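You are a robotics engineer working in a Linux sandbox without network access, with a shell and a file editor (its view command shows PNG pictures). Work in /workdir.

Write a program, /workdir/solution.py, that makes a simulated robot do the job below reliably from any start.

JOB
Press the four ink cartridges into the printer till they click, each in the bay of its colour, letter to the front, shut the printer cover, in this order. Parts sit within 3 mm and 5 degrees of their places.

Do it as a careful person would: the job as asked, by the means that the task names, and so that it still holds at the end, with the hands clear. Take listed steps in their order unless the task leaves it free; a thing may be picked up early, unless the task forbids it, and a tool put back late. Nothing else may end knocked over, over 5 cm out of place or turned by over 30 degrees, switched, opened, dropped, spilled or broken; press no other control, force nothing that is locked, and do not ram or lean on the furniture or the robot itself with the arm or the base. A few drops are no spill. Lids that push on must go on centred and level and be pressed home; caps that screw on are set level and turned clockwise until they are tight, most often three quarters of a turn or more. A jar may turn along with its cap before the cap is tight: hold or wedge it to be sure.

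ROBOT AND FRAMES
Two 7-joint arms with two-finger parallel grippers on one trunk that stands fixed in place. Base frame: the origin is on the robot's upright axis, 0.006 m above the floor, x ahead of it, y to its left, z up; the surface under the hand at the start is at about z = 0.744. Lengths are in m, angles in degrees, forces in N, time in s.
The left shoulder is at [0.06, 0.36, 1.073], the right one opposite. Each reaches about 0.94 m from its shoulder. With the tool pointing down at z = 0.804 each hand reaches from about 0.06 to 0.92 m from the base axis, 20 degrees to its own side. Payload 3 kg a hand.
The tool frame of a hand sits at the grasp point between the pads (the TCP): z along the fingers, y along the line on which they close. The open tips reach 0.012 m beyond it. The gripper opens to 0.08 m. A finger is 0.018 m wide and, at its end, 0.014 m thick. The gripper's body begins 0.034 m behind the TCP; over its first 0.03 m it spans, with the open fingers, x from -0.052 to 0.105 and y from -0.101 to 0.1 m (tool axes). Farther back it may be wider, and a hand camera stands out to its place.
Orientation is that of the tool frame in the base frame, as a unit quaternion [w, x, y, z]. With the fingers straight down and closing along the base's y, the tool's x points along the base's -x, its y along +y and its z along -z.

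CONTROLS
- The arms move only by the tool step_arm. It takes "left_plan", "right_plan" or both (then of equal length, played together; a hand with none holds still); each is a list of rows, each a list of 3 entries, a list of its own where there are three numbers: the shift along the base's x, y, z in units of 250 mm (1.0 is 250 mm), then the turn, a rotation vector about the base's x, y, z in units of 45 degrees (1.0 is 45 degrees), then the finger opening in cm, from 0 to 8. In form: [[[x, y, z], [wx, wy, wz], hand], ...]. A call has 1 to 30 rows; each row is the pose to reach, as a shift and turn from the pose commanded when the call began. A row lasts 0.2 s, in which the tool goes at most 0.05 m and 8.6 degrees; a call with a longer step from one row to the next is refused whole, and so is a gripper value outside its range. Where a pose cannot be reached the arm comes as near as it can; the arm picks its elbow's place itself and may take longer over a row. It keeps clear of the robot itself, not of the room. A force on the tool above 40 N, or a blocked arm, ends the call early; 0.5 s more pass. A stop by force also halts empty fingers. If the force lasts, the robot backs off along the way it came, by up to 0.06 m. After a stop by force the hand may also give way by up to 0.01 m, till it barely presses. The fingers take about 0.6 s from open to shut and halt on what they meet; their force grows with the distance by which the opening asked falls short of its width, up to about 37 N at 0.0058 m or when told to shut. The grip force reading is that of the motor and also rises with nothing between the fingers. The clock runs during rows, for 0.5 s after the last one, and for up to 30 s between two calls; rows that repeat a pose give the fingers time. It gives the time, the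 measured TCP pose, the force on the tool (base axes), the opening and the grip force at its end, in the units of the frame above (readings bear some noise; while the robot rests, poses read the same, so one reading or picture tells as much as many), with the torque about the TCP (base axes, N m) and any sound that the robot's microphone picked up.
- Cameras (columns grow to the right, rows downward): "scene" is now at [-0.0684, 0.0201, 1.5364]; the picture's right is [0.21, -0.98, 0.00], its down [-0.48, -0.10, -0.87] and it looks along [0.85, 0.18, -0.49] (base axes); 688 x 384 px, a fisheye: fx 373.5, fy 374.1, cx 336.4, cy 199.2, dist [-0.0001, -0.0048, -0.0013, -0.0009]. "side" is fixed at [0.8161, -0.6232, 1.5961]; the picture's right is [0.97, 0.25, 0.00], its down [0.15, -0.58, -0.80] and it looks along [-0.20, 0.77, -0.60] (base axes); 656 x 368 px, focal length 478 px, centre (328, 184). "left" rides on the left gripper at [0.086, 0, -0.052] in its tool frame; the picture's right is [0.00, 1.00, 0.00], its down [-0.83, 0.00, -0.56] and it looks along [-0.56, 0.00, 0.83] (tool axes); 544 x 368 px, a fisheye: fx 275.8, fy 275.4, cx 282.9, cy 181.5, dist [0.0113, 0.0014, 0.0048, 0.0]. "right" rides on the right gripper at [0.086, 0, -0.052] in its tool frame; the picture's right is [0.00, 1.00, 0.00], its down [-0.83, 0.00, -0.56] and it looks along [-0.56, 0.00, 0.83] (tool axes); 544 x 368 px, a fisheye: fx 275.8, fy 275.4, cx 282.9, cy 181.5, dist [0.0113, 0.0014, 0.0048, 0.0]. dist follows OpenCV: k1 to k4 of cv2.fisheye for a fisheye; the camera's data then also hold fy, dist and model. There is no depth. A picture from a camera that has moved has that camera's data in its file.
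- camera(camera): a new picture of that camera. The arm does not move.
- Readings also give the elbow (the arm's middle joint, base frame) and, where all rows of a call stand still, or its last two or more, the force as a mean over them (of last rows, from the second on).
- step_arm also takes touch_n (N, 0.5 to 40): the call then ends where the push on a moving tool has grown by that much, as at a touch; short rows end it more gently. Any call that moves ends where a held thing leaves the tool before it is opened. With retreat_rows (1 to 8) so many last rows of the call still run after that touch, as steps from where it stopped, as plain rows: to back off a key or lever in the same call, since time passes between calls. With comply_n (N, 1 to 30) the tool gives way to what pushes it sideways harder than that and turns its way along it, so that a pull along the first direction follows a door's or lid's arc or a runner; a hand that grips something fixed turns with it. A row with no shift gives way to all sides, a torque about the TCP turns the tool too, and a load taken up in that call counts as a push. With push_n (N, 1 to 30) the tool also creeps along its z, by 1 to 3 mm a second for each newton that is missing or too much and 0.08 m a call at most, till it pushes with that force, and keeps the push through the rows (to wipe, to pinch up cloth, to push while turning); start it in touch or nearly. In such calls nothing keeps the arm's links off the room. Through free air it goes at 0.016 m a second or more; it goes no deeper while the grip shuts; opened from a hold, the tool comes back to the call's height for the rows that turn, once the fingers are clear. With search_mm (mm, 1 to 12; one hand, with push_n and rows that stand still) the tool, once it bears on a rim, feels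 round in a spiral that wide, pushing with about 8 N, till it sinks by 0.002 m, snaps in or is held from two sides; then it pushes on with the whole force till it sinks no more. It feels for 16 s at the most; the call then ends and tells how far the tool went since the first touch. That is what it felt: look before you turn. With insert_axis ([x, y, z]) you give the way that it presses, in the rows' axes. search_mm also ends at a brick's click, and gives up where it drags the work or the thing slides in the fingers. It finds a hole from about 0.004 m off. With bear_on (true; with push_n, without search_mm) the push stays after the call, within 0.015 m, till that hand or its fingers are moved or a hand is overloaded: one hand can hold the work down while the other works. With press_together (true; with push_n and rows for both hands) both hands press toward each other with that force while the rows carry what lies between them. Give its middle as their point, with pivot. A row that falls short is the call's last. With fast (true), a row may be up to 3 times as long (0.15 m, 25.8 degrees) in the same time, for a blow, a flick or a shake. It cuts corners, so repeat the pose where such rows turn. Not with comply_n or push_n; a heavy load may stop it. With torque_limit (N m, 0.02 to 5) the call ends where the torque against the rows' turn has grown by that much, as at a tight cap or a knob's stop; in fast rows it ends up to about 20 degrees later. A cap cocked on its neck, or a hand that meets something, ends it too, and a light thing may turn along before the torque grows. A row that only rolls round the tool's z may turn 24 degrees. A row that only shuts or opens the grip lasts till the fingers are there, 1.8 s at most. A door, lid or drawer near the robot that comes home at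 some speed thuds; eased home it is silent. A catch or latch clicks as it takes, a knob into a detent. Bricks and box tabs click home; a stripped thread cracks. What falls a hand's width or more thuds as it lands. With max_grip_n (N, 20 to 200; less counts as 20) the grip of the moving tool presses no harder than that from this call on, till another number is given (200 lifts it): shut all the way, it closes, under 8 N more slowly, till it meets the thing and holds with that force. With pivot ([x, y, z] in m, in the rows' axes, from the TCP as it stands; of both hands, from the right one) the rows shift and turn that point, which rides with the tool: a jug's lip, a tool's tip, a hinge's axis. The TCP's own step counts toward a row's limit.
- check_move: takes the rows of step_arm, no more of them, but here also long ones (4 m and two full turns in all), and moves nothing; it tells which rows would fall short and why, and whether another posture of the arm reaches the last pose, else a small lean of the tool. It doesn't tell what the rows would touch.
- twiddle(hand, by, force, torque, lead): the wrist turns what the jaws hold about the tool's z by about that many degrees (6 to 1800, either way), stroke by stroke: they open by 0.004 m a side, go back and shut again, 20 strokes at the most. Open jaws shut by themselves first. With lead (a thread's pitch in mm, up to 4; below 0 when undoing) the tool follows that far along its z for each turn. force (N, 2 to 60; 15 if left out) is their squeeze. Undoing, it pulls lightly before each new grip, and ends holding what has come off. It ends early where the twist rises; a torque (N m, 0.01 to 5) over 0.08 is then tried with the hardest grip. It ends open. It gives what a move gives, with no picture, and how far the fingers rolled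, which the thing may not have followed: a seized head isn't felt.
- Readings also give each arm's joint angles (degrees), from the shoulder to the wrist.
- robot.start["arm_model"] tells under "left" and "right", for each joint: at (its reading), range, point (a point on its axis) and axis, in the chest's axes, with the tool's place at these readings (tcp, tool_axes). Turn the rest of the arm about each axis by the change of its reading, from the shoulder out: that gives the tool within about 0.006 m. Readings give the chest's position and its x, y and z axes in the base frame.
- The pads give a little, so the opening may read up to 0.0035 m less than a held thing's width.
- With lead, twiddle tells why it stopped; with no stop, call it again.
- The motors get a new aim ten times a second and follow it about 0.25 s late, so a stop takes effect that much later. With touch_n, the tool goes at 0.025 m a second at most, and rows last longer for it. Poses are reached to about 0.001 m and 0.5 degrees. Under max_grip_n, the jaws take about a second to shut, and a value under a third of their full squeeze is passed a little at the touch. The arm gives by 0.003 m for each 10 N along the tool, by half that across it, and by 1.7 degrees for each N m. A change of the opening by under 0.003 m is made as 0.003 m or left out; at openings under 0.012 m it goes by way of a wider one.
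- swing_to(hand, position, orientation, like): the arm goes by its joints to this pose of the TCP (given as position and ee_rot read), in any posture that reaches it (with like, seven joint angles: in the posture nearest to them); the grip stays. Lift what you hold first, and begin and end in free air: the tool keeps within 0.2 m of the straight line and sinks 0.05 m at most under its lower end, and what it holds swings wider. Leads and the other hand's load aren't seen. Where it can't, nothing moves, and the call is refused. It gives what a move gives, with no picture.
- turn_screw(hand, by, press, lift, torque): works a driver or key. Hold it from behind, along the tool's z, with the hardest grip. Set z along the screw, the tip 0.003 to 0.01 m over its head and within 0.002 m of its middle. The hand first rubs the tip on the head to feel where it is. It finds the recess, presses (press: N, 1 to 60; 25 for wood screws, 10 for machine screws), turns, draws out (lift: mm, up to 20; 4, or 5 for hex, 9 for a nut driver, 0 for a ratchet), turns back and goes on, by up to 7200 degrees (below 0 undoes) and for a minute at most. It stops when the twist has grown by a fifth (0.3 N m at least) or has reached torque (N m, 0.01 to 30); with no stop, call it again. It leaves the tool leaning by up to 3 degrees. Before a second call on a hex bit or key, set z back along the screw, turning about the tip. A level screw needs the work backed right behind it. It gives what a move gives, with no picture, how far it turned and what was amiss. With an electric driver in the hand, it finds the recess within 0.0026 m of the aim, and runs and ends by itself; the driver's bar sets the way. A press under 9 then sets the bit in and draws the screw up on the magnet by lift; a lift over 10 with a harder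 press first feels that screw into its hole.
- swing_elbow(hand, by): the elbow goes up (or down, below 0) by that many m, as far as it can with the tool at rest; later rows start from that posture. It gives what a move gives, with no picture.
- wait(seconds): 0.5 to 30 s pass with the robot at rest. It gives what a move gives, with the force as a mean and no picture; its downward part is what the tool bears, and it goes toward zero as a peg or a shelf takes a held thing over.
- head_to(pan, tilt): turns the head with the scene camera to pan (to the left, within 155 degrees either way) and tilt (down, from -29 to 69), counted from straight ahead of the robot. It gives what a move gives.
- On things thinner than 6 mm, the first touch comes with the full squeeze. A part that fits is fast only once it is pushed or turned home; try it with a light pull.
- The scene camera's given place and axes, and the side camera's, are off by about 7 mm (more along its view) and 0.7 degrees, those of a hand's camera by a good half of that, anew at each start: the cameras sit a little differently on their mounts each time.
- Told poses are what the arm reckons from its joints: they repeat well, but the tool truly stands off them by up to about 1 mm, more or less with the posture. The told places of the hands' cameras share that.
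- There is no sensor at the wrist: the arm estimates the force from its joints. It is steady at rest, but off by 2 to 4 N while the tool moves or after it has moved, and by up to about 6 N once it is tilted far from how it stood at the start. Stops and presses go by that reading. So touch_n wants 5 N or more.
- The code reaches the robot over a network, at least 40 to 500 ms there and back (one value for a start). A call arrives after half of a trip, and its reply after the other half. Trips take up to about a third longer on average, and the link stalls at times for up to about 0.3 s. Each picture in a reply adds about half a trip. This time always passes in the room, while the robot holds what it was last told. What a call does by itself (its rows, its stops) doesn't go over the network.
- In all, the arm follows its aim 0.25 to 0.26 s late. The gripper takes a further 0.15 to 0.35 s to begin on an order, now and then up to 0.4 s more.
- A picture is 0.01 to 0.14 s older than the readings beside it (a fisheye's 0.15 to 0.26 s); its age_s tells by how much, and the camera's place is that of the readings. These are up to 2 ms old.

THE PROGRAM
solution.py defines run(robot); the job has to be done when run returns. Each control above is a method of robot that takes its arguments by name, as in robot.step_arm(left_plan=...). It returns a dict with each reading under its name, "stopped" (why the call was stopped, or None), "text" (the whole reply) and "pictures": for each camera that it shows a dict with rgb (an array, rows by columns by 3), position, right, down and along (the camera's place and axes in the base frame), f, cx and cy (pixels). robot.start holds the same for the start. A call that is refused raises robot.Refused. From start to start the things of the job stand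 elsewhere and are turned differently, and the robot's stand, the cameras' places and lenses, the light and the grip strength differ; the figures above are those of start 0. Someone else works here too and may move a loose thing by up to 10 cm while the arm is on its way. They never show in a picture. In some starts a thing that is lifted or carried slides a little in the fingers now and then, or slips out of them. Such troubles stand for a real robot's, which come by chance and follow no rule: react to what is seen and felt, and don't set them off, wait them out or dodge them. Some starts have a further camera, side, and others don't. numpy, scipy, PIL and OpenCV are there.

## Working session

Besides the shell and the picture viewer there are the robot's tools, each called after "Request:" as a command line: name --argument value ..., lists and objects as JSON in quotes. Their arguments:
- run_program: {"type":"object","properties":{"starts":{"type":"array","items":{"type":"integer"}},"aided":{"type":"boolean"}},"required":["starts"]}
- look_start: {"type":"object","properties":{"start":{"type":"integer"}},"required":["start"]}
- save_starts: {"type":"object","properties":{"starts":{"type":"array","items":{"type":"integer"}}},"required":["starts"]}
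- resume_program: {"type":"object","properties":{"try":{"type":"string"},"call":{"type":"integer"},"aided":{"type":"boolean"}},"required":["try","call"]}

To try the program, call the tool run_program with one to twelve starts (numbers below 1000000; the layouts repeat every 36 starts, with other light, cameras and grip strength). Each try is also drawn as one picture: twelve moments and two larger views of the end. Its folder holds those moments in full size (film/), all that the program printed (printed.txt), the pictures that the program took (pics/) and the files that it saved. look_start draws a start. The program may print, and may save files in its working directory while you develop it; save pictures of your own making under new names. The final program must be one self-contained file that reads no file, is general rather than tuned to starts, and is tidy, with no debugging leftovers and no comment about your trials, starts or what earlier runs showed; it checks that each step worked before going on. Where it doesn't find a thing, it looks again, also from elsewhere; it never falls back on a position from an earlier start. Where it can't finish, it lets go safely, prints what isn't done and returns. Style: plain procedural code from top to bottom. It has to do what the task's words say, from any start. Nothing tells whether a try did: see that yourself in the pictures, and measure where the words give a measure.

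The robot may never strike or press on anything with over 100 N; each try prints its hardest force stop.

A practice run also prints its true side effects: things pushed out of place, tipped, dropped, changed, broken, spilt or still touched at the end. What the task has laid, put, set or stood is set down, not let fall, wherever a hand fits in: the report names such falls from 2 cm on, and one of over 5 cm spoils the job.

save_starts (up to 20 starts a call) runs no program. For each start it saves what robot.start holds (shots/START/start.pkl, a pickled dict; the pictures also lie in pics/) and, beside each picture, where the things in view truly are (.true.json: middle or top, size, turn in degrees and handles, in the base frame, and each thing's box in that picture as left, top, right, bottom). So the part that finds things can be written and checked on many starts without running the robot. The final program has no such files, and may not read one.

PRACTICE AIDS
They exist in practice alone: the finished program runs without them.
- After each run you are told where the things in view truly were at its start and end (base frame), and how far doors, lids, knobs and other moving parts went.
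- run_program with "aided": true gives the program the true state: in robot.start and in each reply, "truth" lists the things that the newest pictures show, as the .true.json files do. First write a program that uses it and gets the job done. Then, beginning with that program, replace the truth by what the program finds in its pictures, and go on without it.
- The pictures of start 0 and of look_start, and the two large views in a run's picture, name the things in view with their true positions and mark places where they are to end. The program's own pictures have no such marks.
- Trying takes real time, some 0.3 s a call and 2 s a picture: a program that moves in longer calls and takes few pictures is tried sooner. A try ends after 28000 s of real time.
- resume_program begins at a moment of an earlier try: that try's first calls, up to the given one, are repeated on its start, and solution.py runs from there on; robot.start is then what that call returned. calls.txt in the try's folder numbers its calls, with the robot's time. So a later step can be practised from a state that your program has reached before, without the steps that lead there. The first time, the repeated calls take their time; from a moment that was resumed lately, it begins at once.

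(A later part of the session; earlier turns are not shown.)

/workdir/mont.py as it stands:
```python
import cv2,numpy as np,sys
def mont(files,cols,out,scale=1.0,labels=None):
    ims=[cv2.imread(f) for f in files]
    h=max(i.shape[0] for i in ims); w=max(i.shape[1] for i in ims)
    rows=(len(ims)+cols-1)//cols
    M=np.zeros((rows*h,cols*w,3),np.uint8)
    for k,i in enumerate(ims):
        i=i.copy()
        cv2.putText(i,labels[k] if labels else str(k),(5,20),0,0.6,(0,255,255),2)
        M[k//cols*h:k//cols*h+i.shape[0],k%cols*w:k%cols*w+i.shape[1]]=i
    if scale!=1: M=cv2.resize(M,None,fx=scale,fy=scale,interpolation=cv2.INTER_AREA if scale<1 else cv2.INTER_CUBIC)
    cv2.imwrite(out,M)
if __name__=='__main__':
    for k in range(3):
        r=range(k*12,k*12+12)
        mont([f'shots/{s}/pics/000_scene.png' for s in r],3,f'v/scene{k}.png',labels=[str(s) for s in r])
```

View /workdir/v/scene0.png

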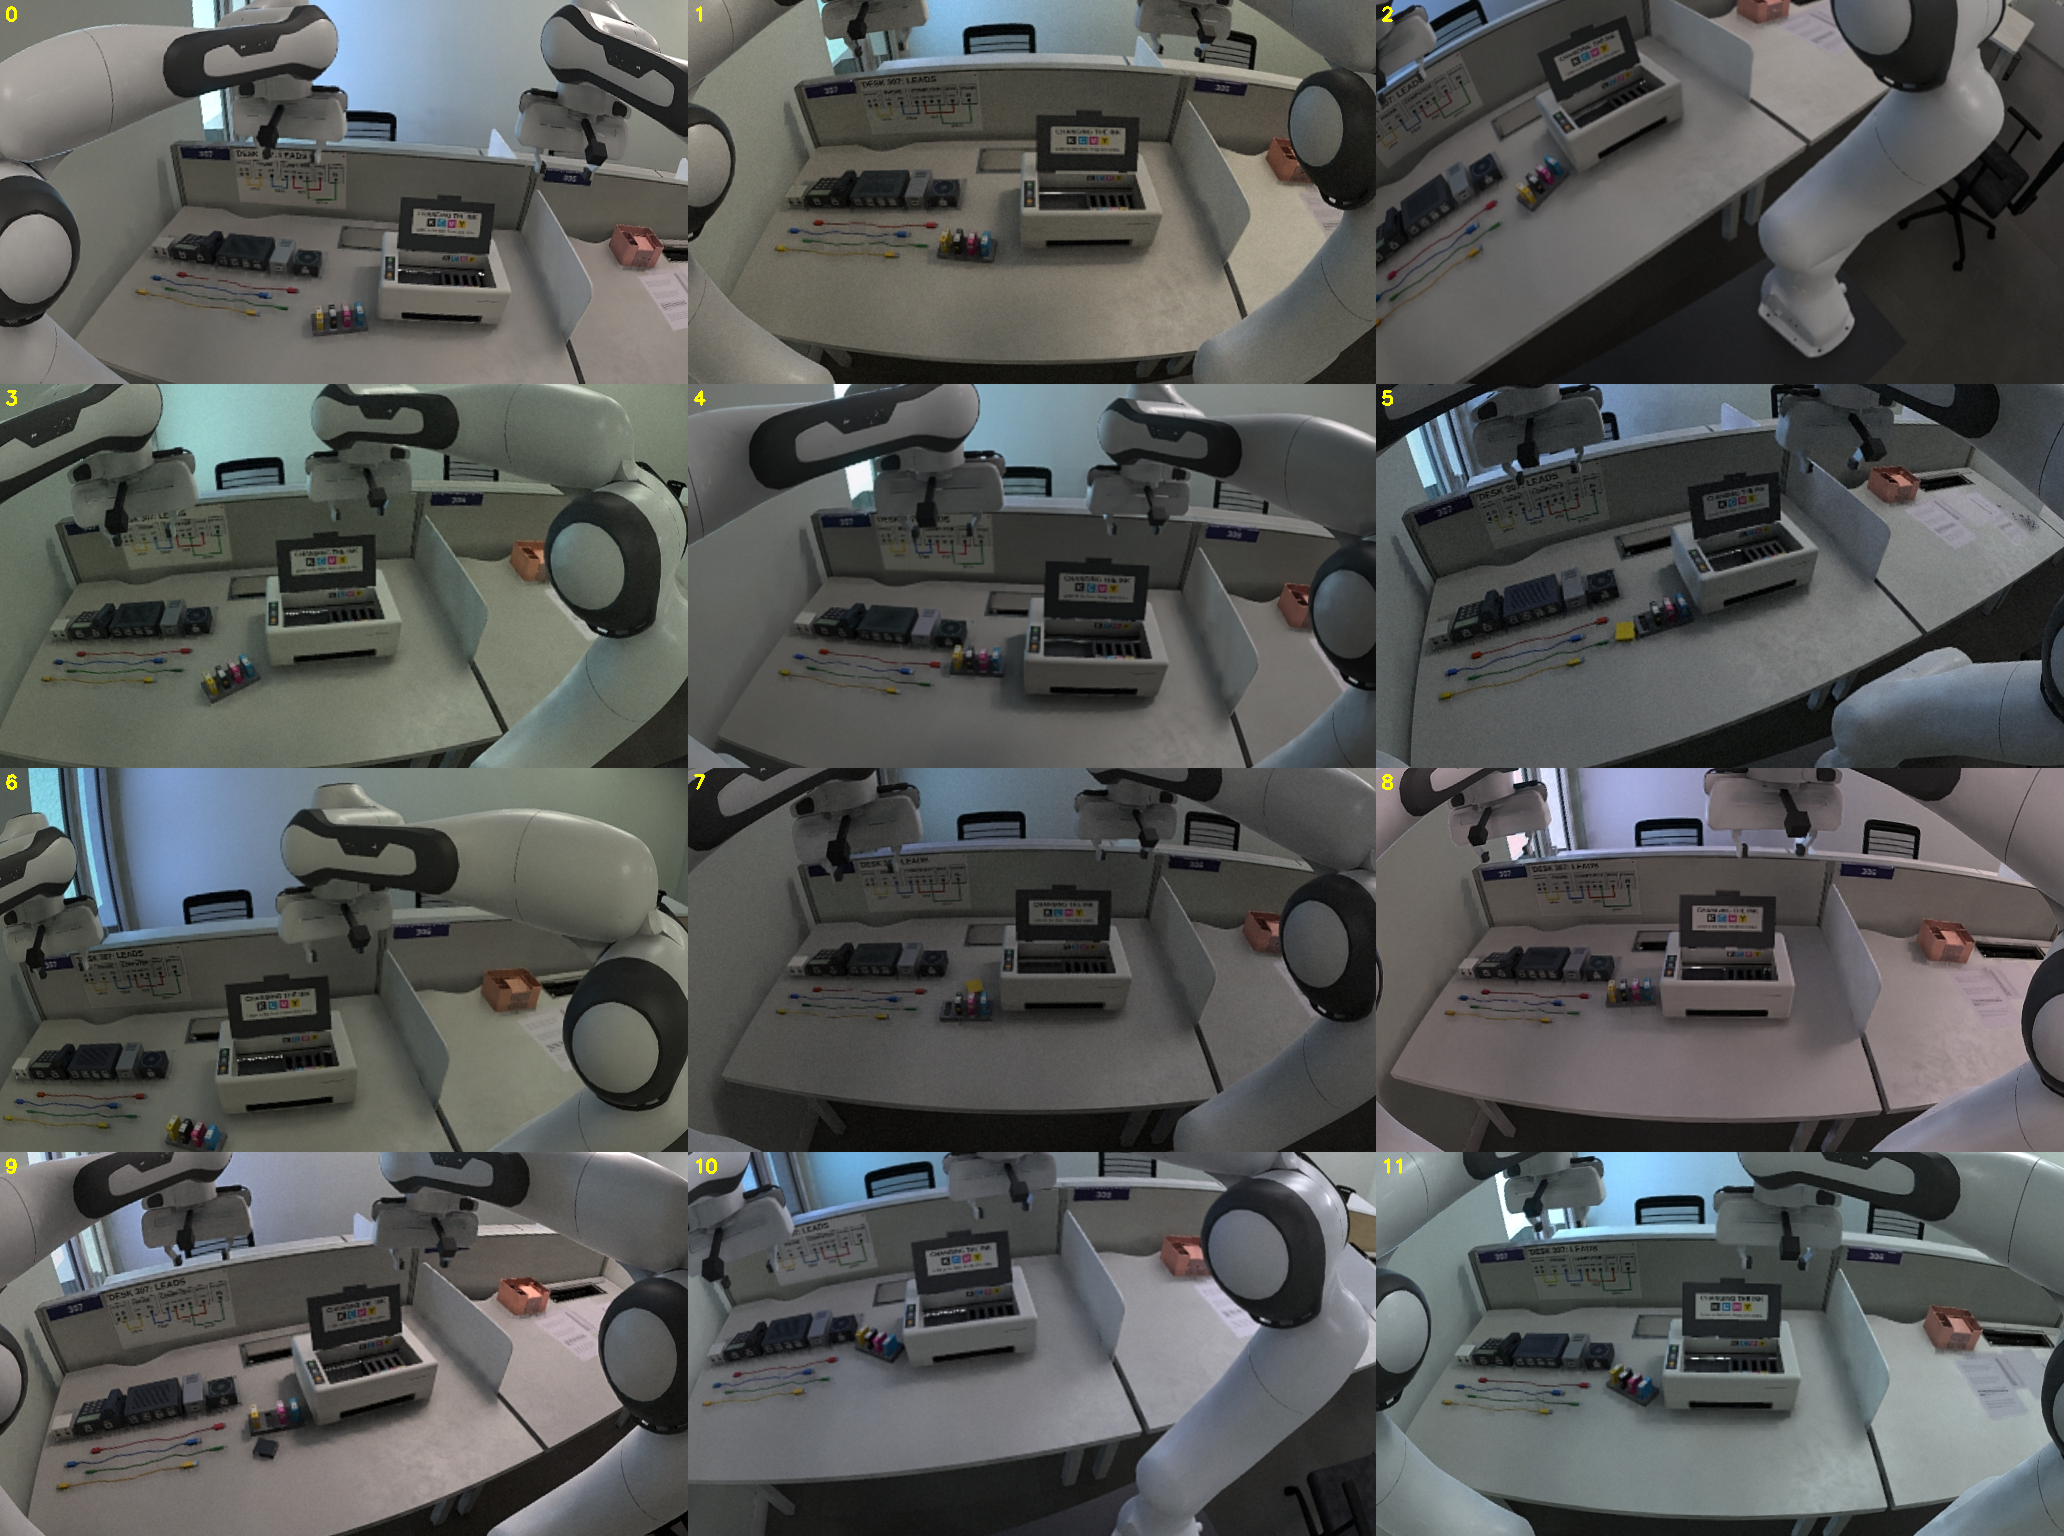

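```bash
cd /workdir; cat > lib0.py <<'E'
import numpy as np, cv2, pickle, time
from scipy.spatial.transform import Rotation as Rot
def q2R(q): return Rot.from_quat([q[1],q[2],q[3],q[0]]).as_matrix()
def R2q(R):
    q=Rot.from_matrix(R).as_quat(); return [float(q[3]),float(q[0]),float(q[1]),float(q[2])]
def Rz(d): return Rot.from_euler('z',d,degrees=True).as_matrix()
def Ry(d): return Rot.from_euler('y',d,degrees=True).as_matrix()
def Rx(d): return Rot.from_euler('x',d,degrees=True).as_matrix()
DOWN=np.diag([-1.,1,-1])
class A:
    def __init__(s,robot):
        s.r=robot; s.last=robot.start; s.g={h:round(robot.start[h+'_grip_width']*100,2) for h in('left','right')}; s.n=0
    def pose(s,h): return np.array(s.last[h+'_position']),q2R(s.last[h+'_ee_rot'])
    def move(s,h,p=None,R=None,g=None,v=0.04,w=8,hold=0,**kw):
        p0,R0=s.pose(h)
        p=p0 if p is None else np.array(p,float); R=R0 if R is None else R
        if g is not None: s.g[h]=g
        rv=Rot.from_matrix(R@R0.T).as_rotvec(degrees=True)
        n=max(1,int(np.ceil(max(np.linalg.norm(p-p0)/v,np.linalg.norm(rv)/w))))
        if n>28:
            s.move(h,(p+p0)/2,Rot.from_rotvec(rv/2,degrees=True).as_matrix()@R0,v=v,w=w,**kw)
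            if s.last['stopped']: return s.last
            return s.move(h,p,R,v=v,w=w,hold=hold,**kw)
        rows=[[list((p-p0)*k/n/0.25),list(rv*k/n/45),s.g[h]] for k in range(1,n+1)]
        rows+=[rows[-1]]*hold
        s.last=s.r.step_arm(**{h+'_plan':rows},**kw)
        p1,R1=s.pose(h)
        print(h,'to',np.round(p,4),'at',p1,'rot err %.2f'%np.linalg.norm(Rot.from_matrix(R@R1.T).as_rotvec(degrees=True)),'F',s.last[h+'_force'],'w',s.last[h+'_grip_width'],'stop',s.last['stopped'],'t',s.last['clock'],s.last[h+'_joint angles'])
        return s.last
    def snap(s,h,name):
        r=s.r.camera(camera=h); p=r['pictures'][h]
        pickle.dump({'pic':p,'truth':r.get('truth'),'pose':s.pose(h) if h in s.g else None},open(name+'.pkl','wb'))
        cv2.imwrite(name+'.png',p['rgb'][:,:,::-1])
        return r
E
cat lib0.py > solution.py; cat >> solution.py <<'E'
def run(robot):
    a=A(robot)
    T=robot.start['truth']
    print(T)
    cov=[t for t in T if t['name']=='printer cover'][0]
    ca=[t for t in T if t['name']=='ink cartridge']
    ax=np.array(cov['axis']); yaw=np.degrees(np.arctan2(-ax[0],ax[1])); piv=np.array(cov['pivot'])
    P=Rz(yaw)
    r=a.move('right',piv+P@[-0.09,-0.04,0.16],P@DOWN); print(r['text']); print(r.keys(), r['pictures'].keys())
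    a.snap('right','p1')
    a.move('right',piv+P@[-0.09,-0.04,0.07],P@DOWN); a.snap('right','p2')
    a.move('right',piv+P@[-0.09,-0.04,0.03],P@DOWN); a.snap('right','p3')
    a.move('right',piv+P@[-0.2,-0.04,0.12],P@Ry(30)@DOWN); a.snap('right','p4')
    a.move('right',piv+P@[-0.16,-0.04,0.06],P@Ry(30)@DOWN); a.snap('right','p5')
    a.move('right',piv+P@[-0.3,-0.04,0.16],P@DOWN); a.snap('right','p6')
    c=np.mean([t['centre'] for t in ca],0); Q=Rz((ca[0]['yaw']%180)-90)
    a.move('left',c+[0,0,0.2],Q@DOWN); a.snap('left','c1')
    a.move('left',c+[0,0,0.07],Q@DOWN); a.snap('left','c2')
    a.move('left',c+Q@[-0.06,0,0.07],Q@DOWN); a.snap('left','c3')
    a.move('left',c+Q@[0,0,0.1],Q@Rz(-90)@DOWN); a.snap('left','c4')
    a.move('left',c+Q@[0,0,0.1],Q@Rz(-170)@DOWN); a.snap('left','c5')
E
```

```text
(no output)
```

Request:
run_program --starts '[0]' --aided true

```text
start 0: the program ran to its end; ended at 21 s after 22 calls; force stops 0; side effects: none; picture: runs/003_start0/film.png
truly, at the start (base frame, m): ink cartridge middle [0.61, 0.169, 0.777], turned 110.0 degrees; ink cartridge middle [0.635, 0.102, 0.777], turned 110.0 degrees; ink cartridge middle [0.625, 0.137, 0.777], turned -70.0 degrees; ink cartridge middle [0.6, 0.204, 0.777], turned -70.0 degrees; printer cover middle [0.853, -0.111, 0.956], turned to 112.1 degrees (shut 0.0, open 125.0)
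truly, at the end (base frame, m): ink cartridge middle [0.61, 0.169, 0.777], turned 110.0 degrees; ink cartridge middle [0.635, 0.102, 0.777], turned 110.0 degrees; ink cartridge middle [0.625, 0.137, 0.777], turned -70.0 degrees; ink cartridge middle [0.6, 0.204, 0.777], turned -70.0 degrees; printer cover middle [0.853, -0.111, 0.956], turned to 112.1 degrees (shut 0.0, open 125.0); cartridge holder middle [0.617, 0.153, 0.753], turned -70.0 degrees; green plug middle [0.638, 0.32, 0.749], turned -176.0 degrees; red plug middle [0.716, 0.319, 0.749], turned -176.0 degrees; blue plug middle [0.672, 0.394, 0.75], turned -176.0 degrees; yellow plug middle [0.595, 0.403, 0.75], turned -176.0 degrees; inkjet printer middle [0.796, -0.116, 0.811], turned -86.0 degrees
truly, parts that move: printer cover turns from 0 (shut) to 125 (open) degrees: 112.1 at the start, 112.1 to 112.1 on the way, 112.1 at the end; end desk cable flap turns from 0 (shut) to 95 (open) degrees: -0 at the start, -0 to -0 on the way, -0 at the end
1]
right_force: [1.0, -0.5, -1.7]
right_wrist_torque: [0.0, 0.08, 0.09]
right_grip_width: 0.0799
right_grip_force: 0.2
right_joint angles: [10.3, 30.5, 8.1, 79.9, -4.5, 69.9, 14.2]
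right_elbow: [0.285, -0.307, 1.3041]
right joints allow a turn about the tool's z of: [110.0, -240.0]
chest position: [0.0001, 0.0001, 1.073]
chest axes: [[1.0, 0.0001, 0.0], [-0.0001, 1.0, 0.0], [0.0, 0.0, 1.0]]
head pan, tilt: [11.9, 29.5]
dict_keys(['stopped', 'text', 'clock', 'left_position', 'left_ee_rot', 'left_force', 'left_wrist_torque', 'left_grip_width', 'left_grip_force', 'left_joint angles', 'left_elbow', 'right_position', 'right_ee_rot', 'right_force', 'right_wrist_torque', 'right_grip_width', 'right_grip_force', 'right_joint angles', 'right_elbow', "right joints allow a turn about the tool's z of", 'chest position', 'chest axes', 'head pan, tilt', 'truth', 'pictures']) dict_keys([])
right to [ 0.7385 -0.16    0.953 ] at [ 0.7383 -0.1599  0.9535] rot err 0.16 F [0.2, -0.2, 1.5] w 0.0799 stop None t 4.0 [10.5, 34.8, 7.6, 86.2, -5.1, 59.3, 14.7]
right to [ 0.7385 -0.16    0.913 ] at [ 0.7382 -0.1598  0.9124] rot err 0.36 F [2.2, 0.6, 2.1] w 0.0799 stop None t 5.1 [10.4, 37.8, 7.4, 87.6, -5.1, 55.0, 14.6]
right to [ 0.6288 -0.1688  1.003 ] at [ 0.6289 -0.1692  1.0041] rot err 0.44 F [0.9, -2.0, 2.7] w 0.0799 stop None t 6.6 [9.1, 32.2, 9.9, 80.7, 1.4, 96.4, 14.0]
right to [ 0.6687 -0.1656  0.943 ] at [ 0.6688 -0.1653  0.9426] rot err 0.52 F [-0.6, -2.0, 1.7] w 0.0799 stop None t 7.7 [9.8, 44.8, 9.1, 68.8, 0.4, 96.5, 13.2]
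right to [ 0.5291 -0.1768  1.043 ] at [ 0.5289 -0.1774  1.0423] rot err 0.41 F [0.3, -0.8, 0.8] w 0.0799 stop None t 9.4 [9.8, -6.1, 11.4, 130.0, 1.3, 55.6, 16.0]
left to [0.6175 0.153  0.977 ] at [0.6173 0.1529 0.9773] rot err 0.38 F [-0.2, 0.1, 0.0] w 0.0799 stop None t 12.0 [10.5, 14.2, 10.4, 114.7, -3.3, 51.7, 42.9]
left to [0.6175 0.153  0.847 ] at [0.6178 0.1531 0.8472] rot err 0.47 F [0.2, -0.1, 1.3] w 0.0799 stop None t 13.5 [12.0, 27.0, 8.4, 117.7, -6.9, 35.5, 44.8]
left to [0.5611 0.1325 0.847 ] at [0.5598 0.1325 0.8463] rot err 0.52 F [0.0, -1.1, -1.9] w 0.0799 stop None t 14.6 [14.5, 21.3, 9.6, 127.6, -6.2, 31.2, 49.1]
left to [0.6175 0.153  0.877 ] at [0.6185 0.1525 0.8772] rot err 0.66 F [0.0, -1.7, -0.8] w 0.0799 stop None t 17.7 [-3.0, 25.6, 24.0, 117.1, -16.1, 40.3, -39.3]
left to [0.6175 0.153  0.877 ] at [0.6173 0.1536 0.878 ] rot err 0.31 F [-0.1, -1.5, 0.6] w 0.0799 stop None t 20.4 [-17.5, 29.6, 39.0, 116.7, -27.3, 42.7, -111.3]
```

```bash
cd /workdir; ls runs/003_start0 runs/003_start0/pics; cat runs/003_start0/calls.txt | cut -c1-200 | head; python3 -c "
from mont import mont
d='runs/003_start0/'
mont([d+f'p{k}.png' for k in range(1,7)],2,'v/a.png',1.6)
mont([d+f'c{k}.png' for k in range(1,6)],2,'v/b.png',1.6)
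"
```

```text
runs/003_start0:
c1.pkl
c1.png
c2.pkl
c2.png
c3.pkl
c3.png
c4.pkl
c4.png
c5.pkl
c5.png
calls.txt
film
film.png
p1.pkl
p1.png
p2.pkl
p2.png
p3.pkl
p3.png
p4.pkl
p4.png
p5.pkl
p5.png
p6.pkl
p6.png
pics
printed.txt
solution.py

runs/003_start0/pics:
000_left.json
000_left.png
000_right.json
000_right.png
000_scene.json
000_scene.png
000_side.json
000_side.png
002_right.json
002_right.png
004_right.json
004_right.png
007_right.json
007_right.png
009_right.json
009_right.png
011_right.json
011_right.png
013_right.json
013_right.png
016_left.json
016_left.png
018_left.json
018_left.png
020_left.json
020_left.png
023_left.json
023_left.png
025_left.json
025_left.png
1 2.7 s step_arm
2 2.8 s camera
3 4.0 s step_arm
4 4.1 s camera
5 5.1 s step_arm
6 5.2 s camera
7 6.6 s step_arm
8 6.7 s camera
9 7.7 s step_arm
10 7.8 s camera
```

View /workdir/v/a.png

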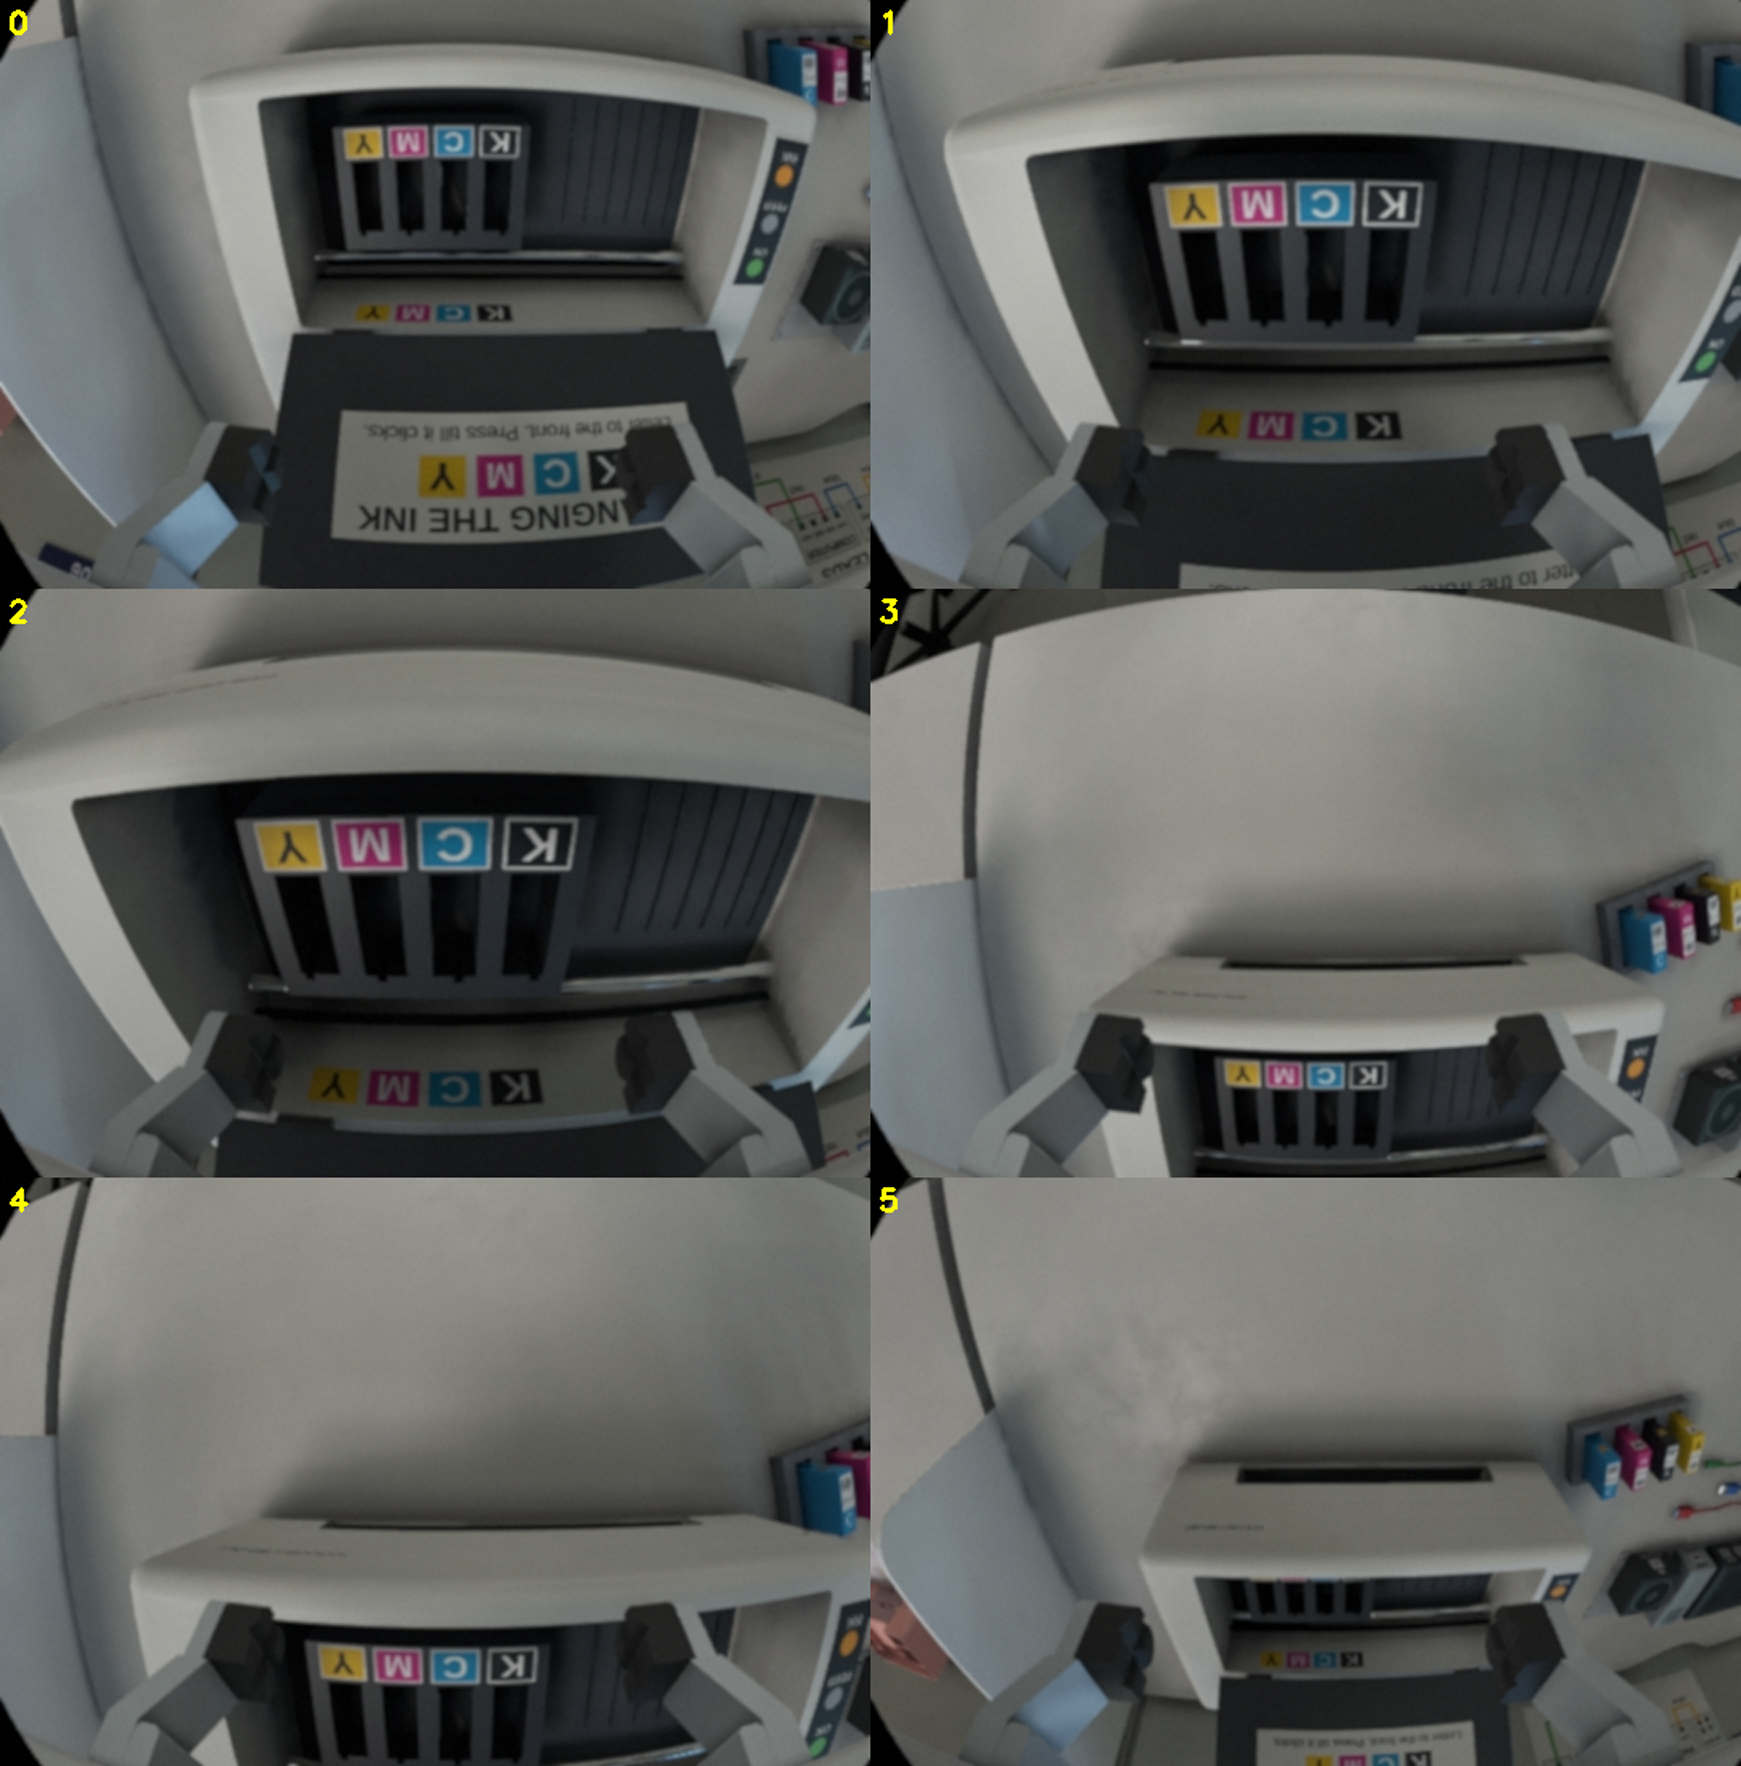

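View /workdir/v/b.png

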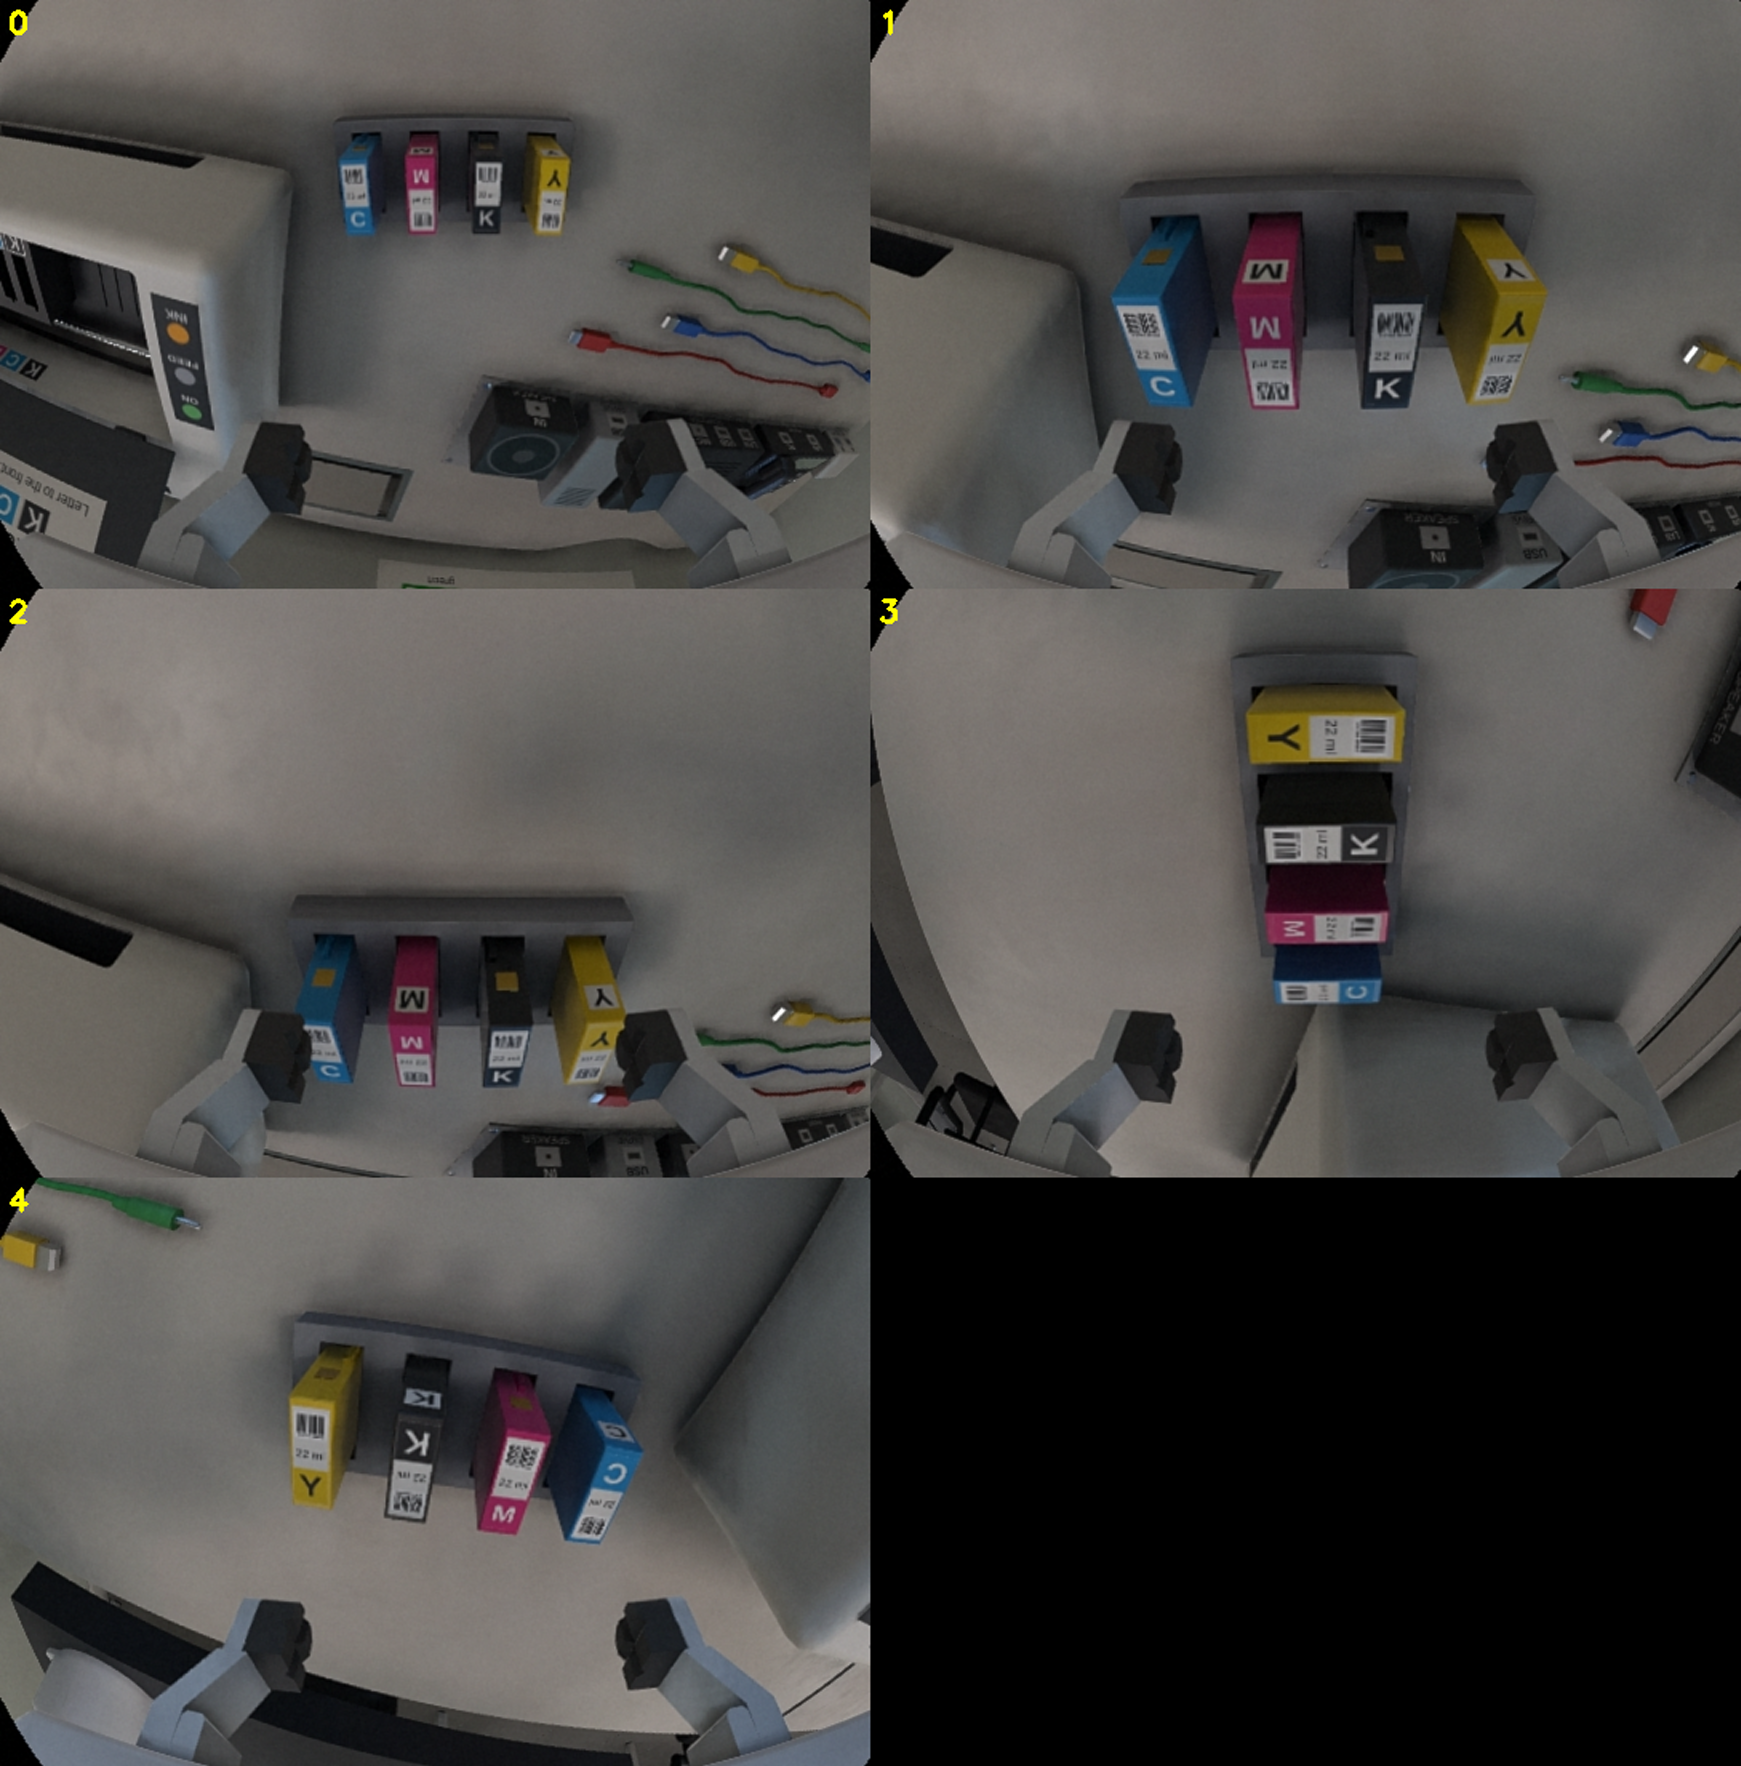

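```bash
cd /workdir; cat > cam.py <<'E'
import numpy as np, cv2, pickle
from lib0 import *
def camR(p):
    M=np.stack([p['right'],p['down'],p['along']],1); u,_,vt=np.linalg.svd(M); return u@vt
def proj(p,X):
    c=(np.asarray(X,float)-p['position'])@camR(p)
    if p.get('model')=='fisheye':
        r=np.hypot(c[...,0],c[...,1])+1e-12; th=np.arctan2(r,c[...,2]); k=p['dist']; t2=th*th
        d=th*(1+t2*(k[0]+t2*(k[1]+t2*(k[2]+t2*k[3]))))/r
        return np.stack([p['cx']+p['f']*c[...,0]*d,p['cy']+p['fy']*c[...,1]*d],-1)
    return np.stack([p['cx']+p['f']*c[...,0]/c[...,2],p['cy']+p['f']*c[...,1]/c[...,2]],-1)
def ray(p,uv):
    uv=np.asarray(uv,float)
    x=(uv[...,0]-p['cx'])/p['f']; y=(uv[...,1]-p['cy'])/p.get('fy',p['f'])
    if p.get('model')=='fisheye':
        d=np.hypot(x,y)+1e-12; th=d.copy(); k=p['dist']
        for _ in range(8):
            t2=th*th; th=d/(1+t2*(k[0]+t2*(k[1]+t2*(k[2]+t2*k[3]))))
        v=np.stack([x/d*np.sin(th),y/d*np.sin(th),np.cos(th)],-1)
    else:
        v=np.stack([x,y,np.ones_like(x)],-1); v/=np.linalg.norm(v,axis=-1,keepdims=True)
    return v@camR(p).T
def tri(ps,uvs):
    A=np.zeros((3,3));b=np.zeros(3)
    for p,uv in zip(ps,uvs):
        d=ray(p,uv); M=np.eye(3)-np.outer(d,d); A+=M; b+=M@p['position']
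    X=np.linalg.solve(A,b)
    return X,[np.round(proj(p,X)-uv,1).tolist() for p,uv in zip(ps,uvs)]
def ortho(p,o,u,v,ur,vr,res):
    a=np.arange(ur[0],ur[1]+1e-9,res); b=np.arange(vr[0],vr[1]+1e-9,res)
    X=o+a[None,:,None]*u+b[:,None,None]*v
    uv=proj(p,X).astype(np.float32)
    return cv2.remap(p['rgb'],uv[...,0],uv[...,1],cv2.INTER_CUBIC)
def load(f): return pickle.load(open(f,'rb'))['pic']
E
python3 -c "
from cam import *
d='runs/003_start0/'
P=[load(d+f'p{k}.pkl') for k in range(1,7)]
piv=np.array([0.825,-0.113,0.883]); Q=Rz(4.5)
def pt(name,obs):
    ps=[P[k] for k in obs]; uvs=[(np.array(obs[k])-[870.4*(k%2),588.8*(k//2)]+0.5)/1.6-0.5 for k in obs]
    X,e=tri(ps,uvs); print(name,np.round((X-piv)@Q*1000,1),e)
pt('K',{0:(500,142),1:(1392,204),2:(540,844),3:(1368,1075),4:(511,1666)})
pt('C',{0:(454,142),1:(1325,204),2:(455,844),3:(1325,1075),4:(455,1666)})
pt('M',{0:(408,142),1:(1258,205),2:(371,845),3:(1283,1075),4:(398,1665)})
pt('Y',{0:(364,144),1:(1194,206),2:(292,846),3:(1243,1074),4:(343,1664)})
pt('car corner FR',{0:(333,127),1:(1148,183),2:(236,819),4:(305,1641)})
pt('car corner BR',{0:(346,249),1:(1180,338),2:(289,991)})
pt('well FR',{0:(259,100),1:(1026,158),2:(73,802),5:(1196,1577)})
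pt('well FL',{0:(768,120),3:(1617,1031),5:(1545,1576)})
pt('wall Y',{0:(372,313),1:(1219,424),2:(333,1085),5:(1272,1660)})
pt('wall K',{0:(495,313),1:(1378,425),2:(516,1087),5:(1351,1660)})
pt('ink',{0:(784,175),3:(1635,1068),4:(849,1642)})
pt('on',{0:(754,268),1:(1704,362),4:(817,1746)})
"

```

```text
K [-115.4  -15.1  -21.6] [[-0.5, -0.0], [1.3, 0.7], [0.4, 4.6], [-0.1, 1.2], [-0.7, -5.1]]
C [-114.8  -39.3  -22.9] [[0.1, -0.1], [0.5, 0.3], [-1.0, 4.2], [0.9, 1.3], [-1.2, -4.6]]
M [-114.2  -63.7  -23.9] [[0.8, 0.5], [-0.0, 0.3], [-2.6, 4.0], [1.3, 1.0], [-0.9, -4.6]]
Y [-113.2  -88.3  -25.3] [[0.9, 0.7], [-0.0, 1.2], [-2.7, 4.4], [1.0, 0.7], [-0.4, -5.5]]
car corner FR [-124.3 -103.6  -22.6] [[1.7, 0.9], [0.5, 1.3], [-3.7, 4.3], [0.2, -4.9]]
car corner BR [ -42.5 -108.4  -33.8] [[0.4, 0.2], [0.8, 0.2], [-1.6, -0.5]]
well FR [-147.  -135.     2.5] [[0.3, 1.0], [0.5, -1.4], [0.1, -1.6], [-0.5, 0.5]]
well FL [-148.8  127.1    9.8] [[0.1, 1.1], [0.3, -1.6], [-0.4, 0.4]]
wall Y [ -7.9 -91.1 -11.1] [[0.5, 0.3], [-0.2, -1.1], [-0.3, -1.5], [-0.0, 1.0]]
wall K [ -9.  -13.6 -10.8] [[-0.5, -0.0], [0.3, -0.9], [-1.2, -1.5], [0.7, 1.1]]
ink [-121.8  142.3   16.7] [[-0.1, 0.5], [-0.3, 1.7], [0.4, -2.7]]
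on [-57.7 146.8  11.6] [[-0.6, 0.9], [2.4, 2.1], [-1.9, -2.4]]
```

Request:
save_starts --starts '[36,41,43,57,77,113,500,1000,54321]'

```text
shots/36: start.pkl, pics/000_scene.true.json, pics/000_right.true.json, pics/000_left.true.json, pics/000_side.true.json
shots/41: start.pkl, pics/000_scene.true.json, pics/000_right.true.json, pics/000_left.true.json, pics/000_side.true.json
shots/43: start.pkl, pics/000_scene.true.json, pics/000_right.true.json, pics/000_left.true.json, pics/000_side.true.json
shots/57: start.pkl, pics/000_scene.true.json, pics/000_right.true.json, pics/000_left.true.json, pics/000_side.true.json
shots/77: start.pkl, pics/000_scene.true.json, pics/000_right.true.json, pics/000_left.true.json, pics/000_side.true.json
shots/113: start.pkl, pics/000_scene.true.json, pics/000_right.true.json, pics/000_left.true.json, pics/000_side.true.json
shots/500: start.pkl, pics/000_scene.true.json, pics/000_right.true.json, pics/000_left.true.json, pics/000_side.true.json
shots/1000: start.pkl, pics/000_scene.true.json, pics/000_right.true.json, pics/000_left.true.json, pics/000_side.true.json
shots/54321: start.pkl, pics/000_scene.true.json, pics/000_right.true.json, pics/000_left.true.json, pics/000_side.true.json
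```

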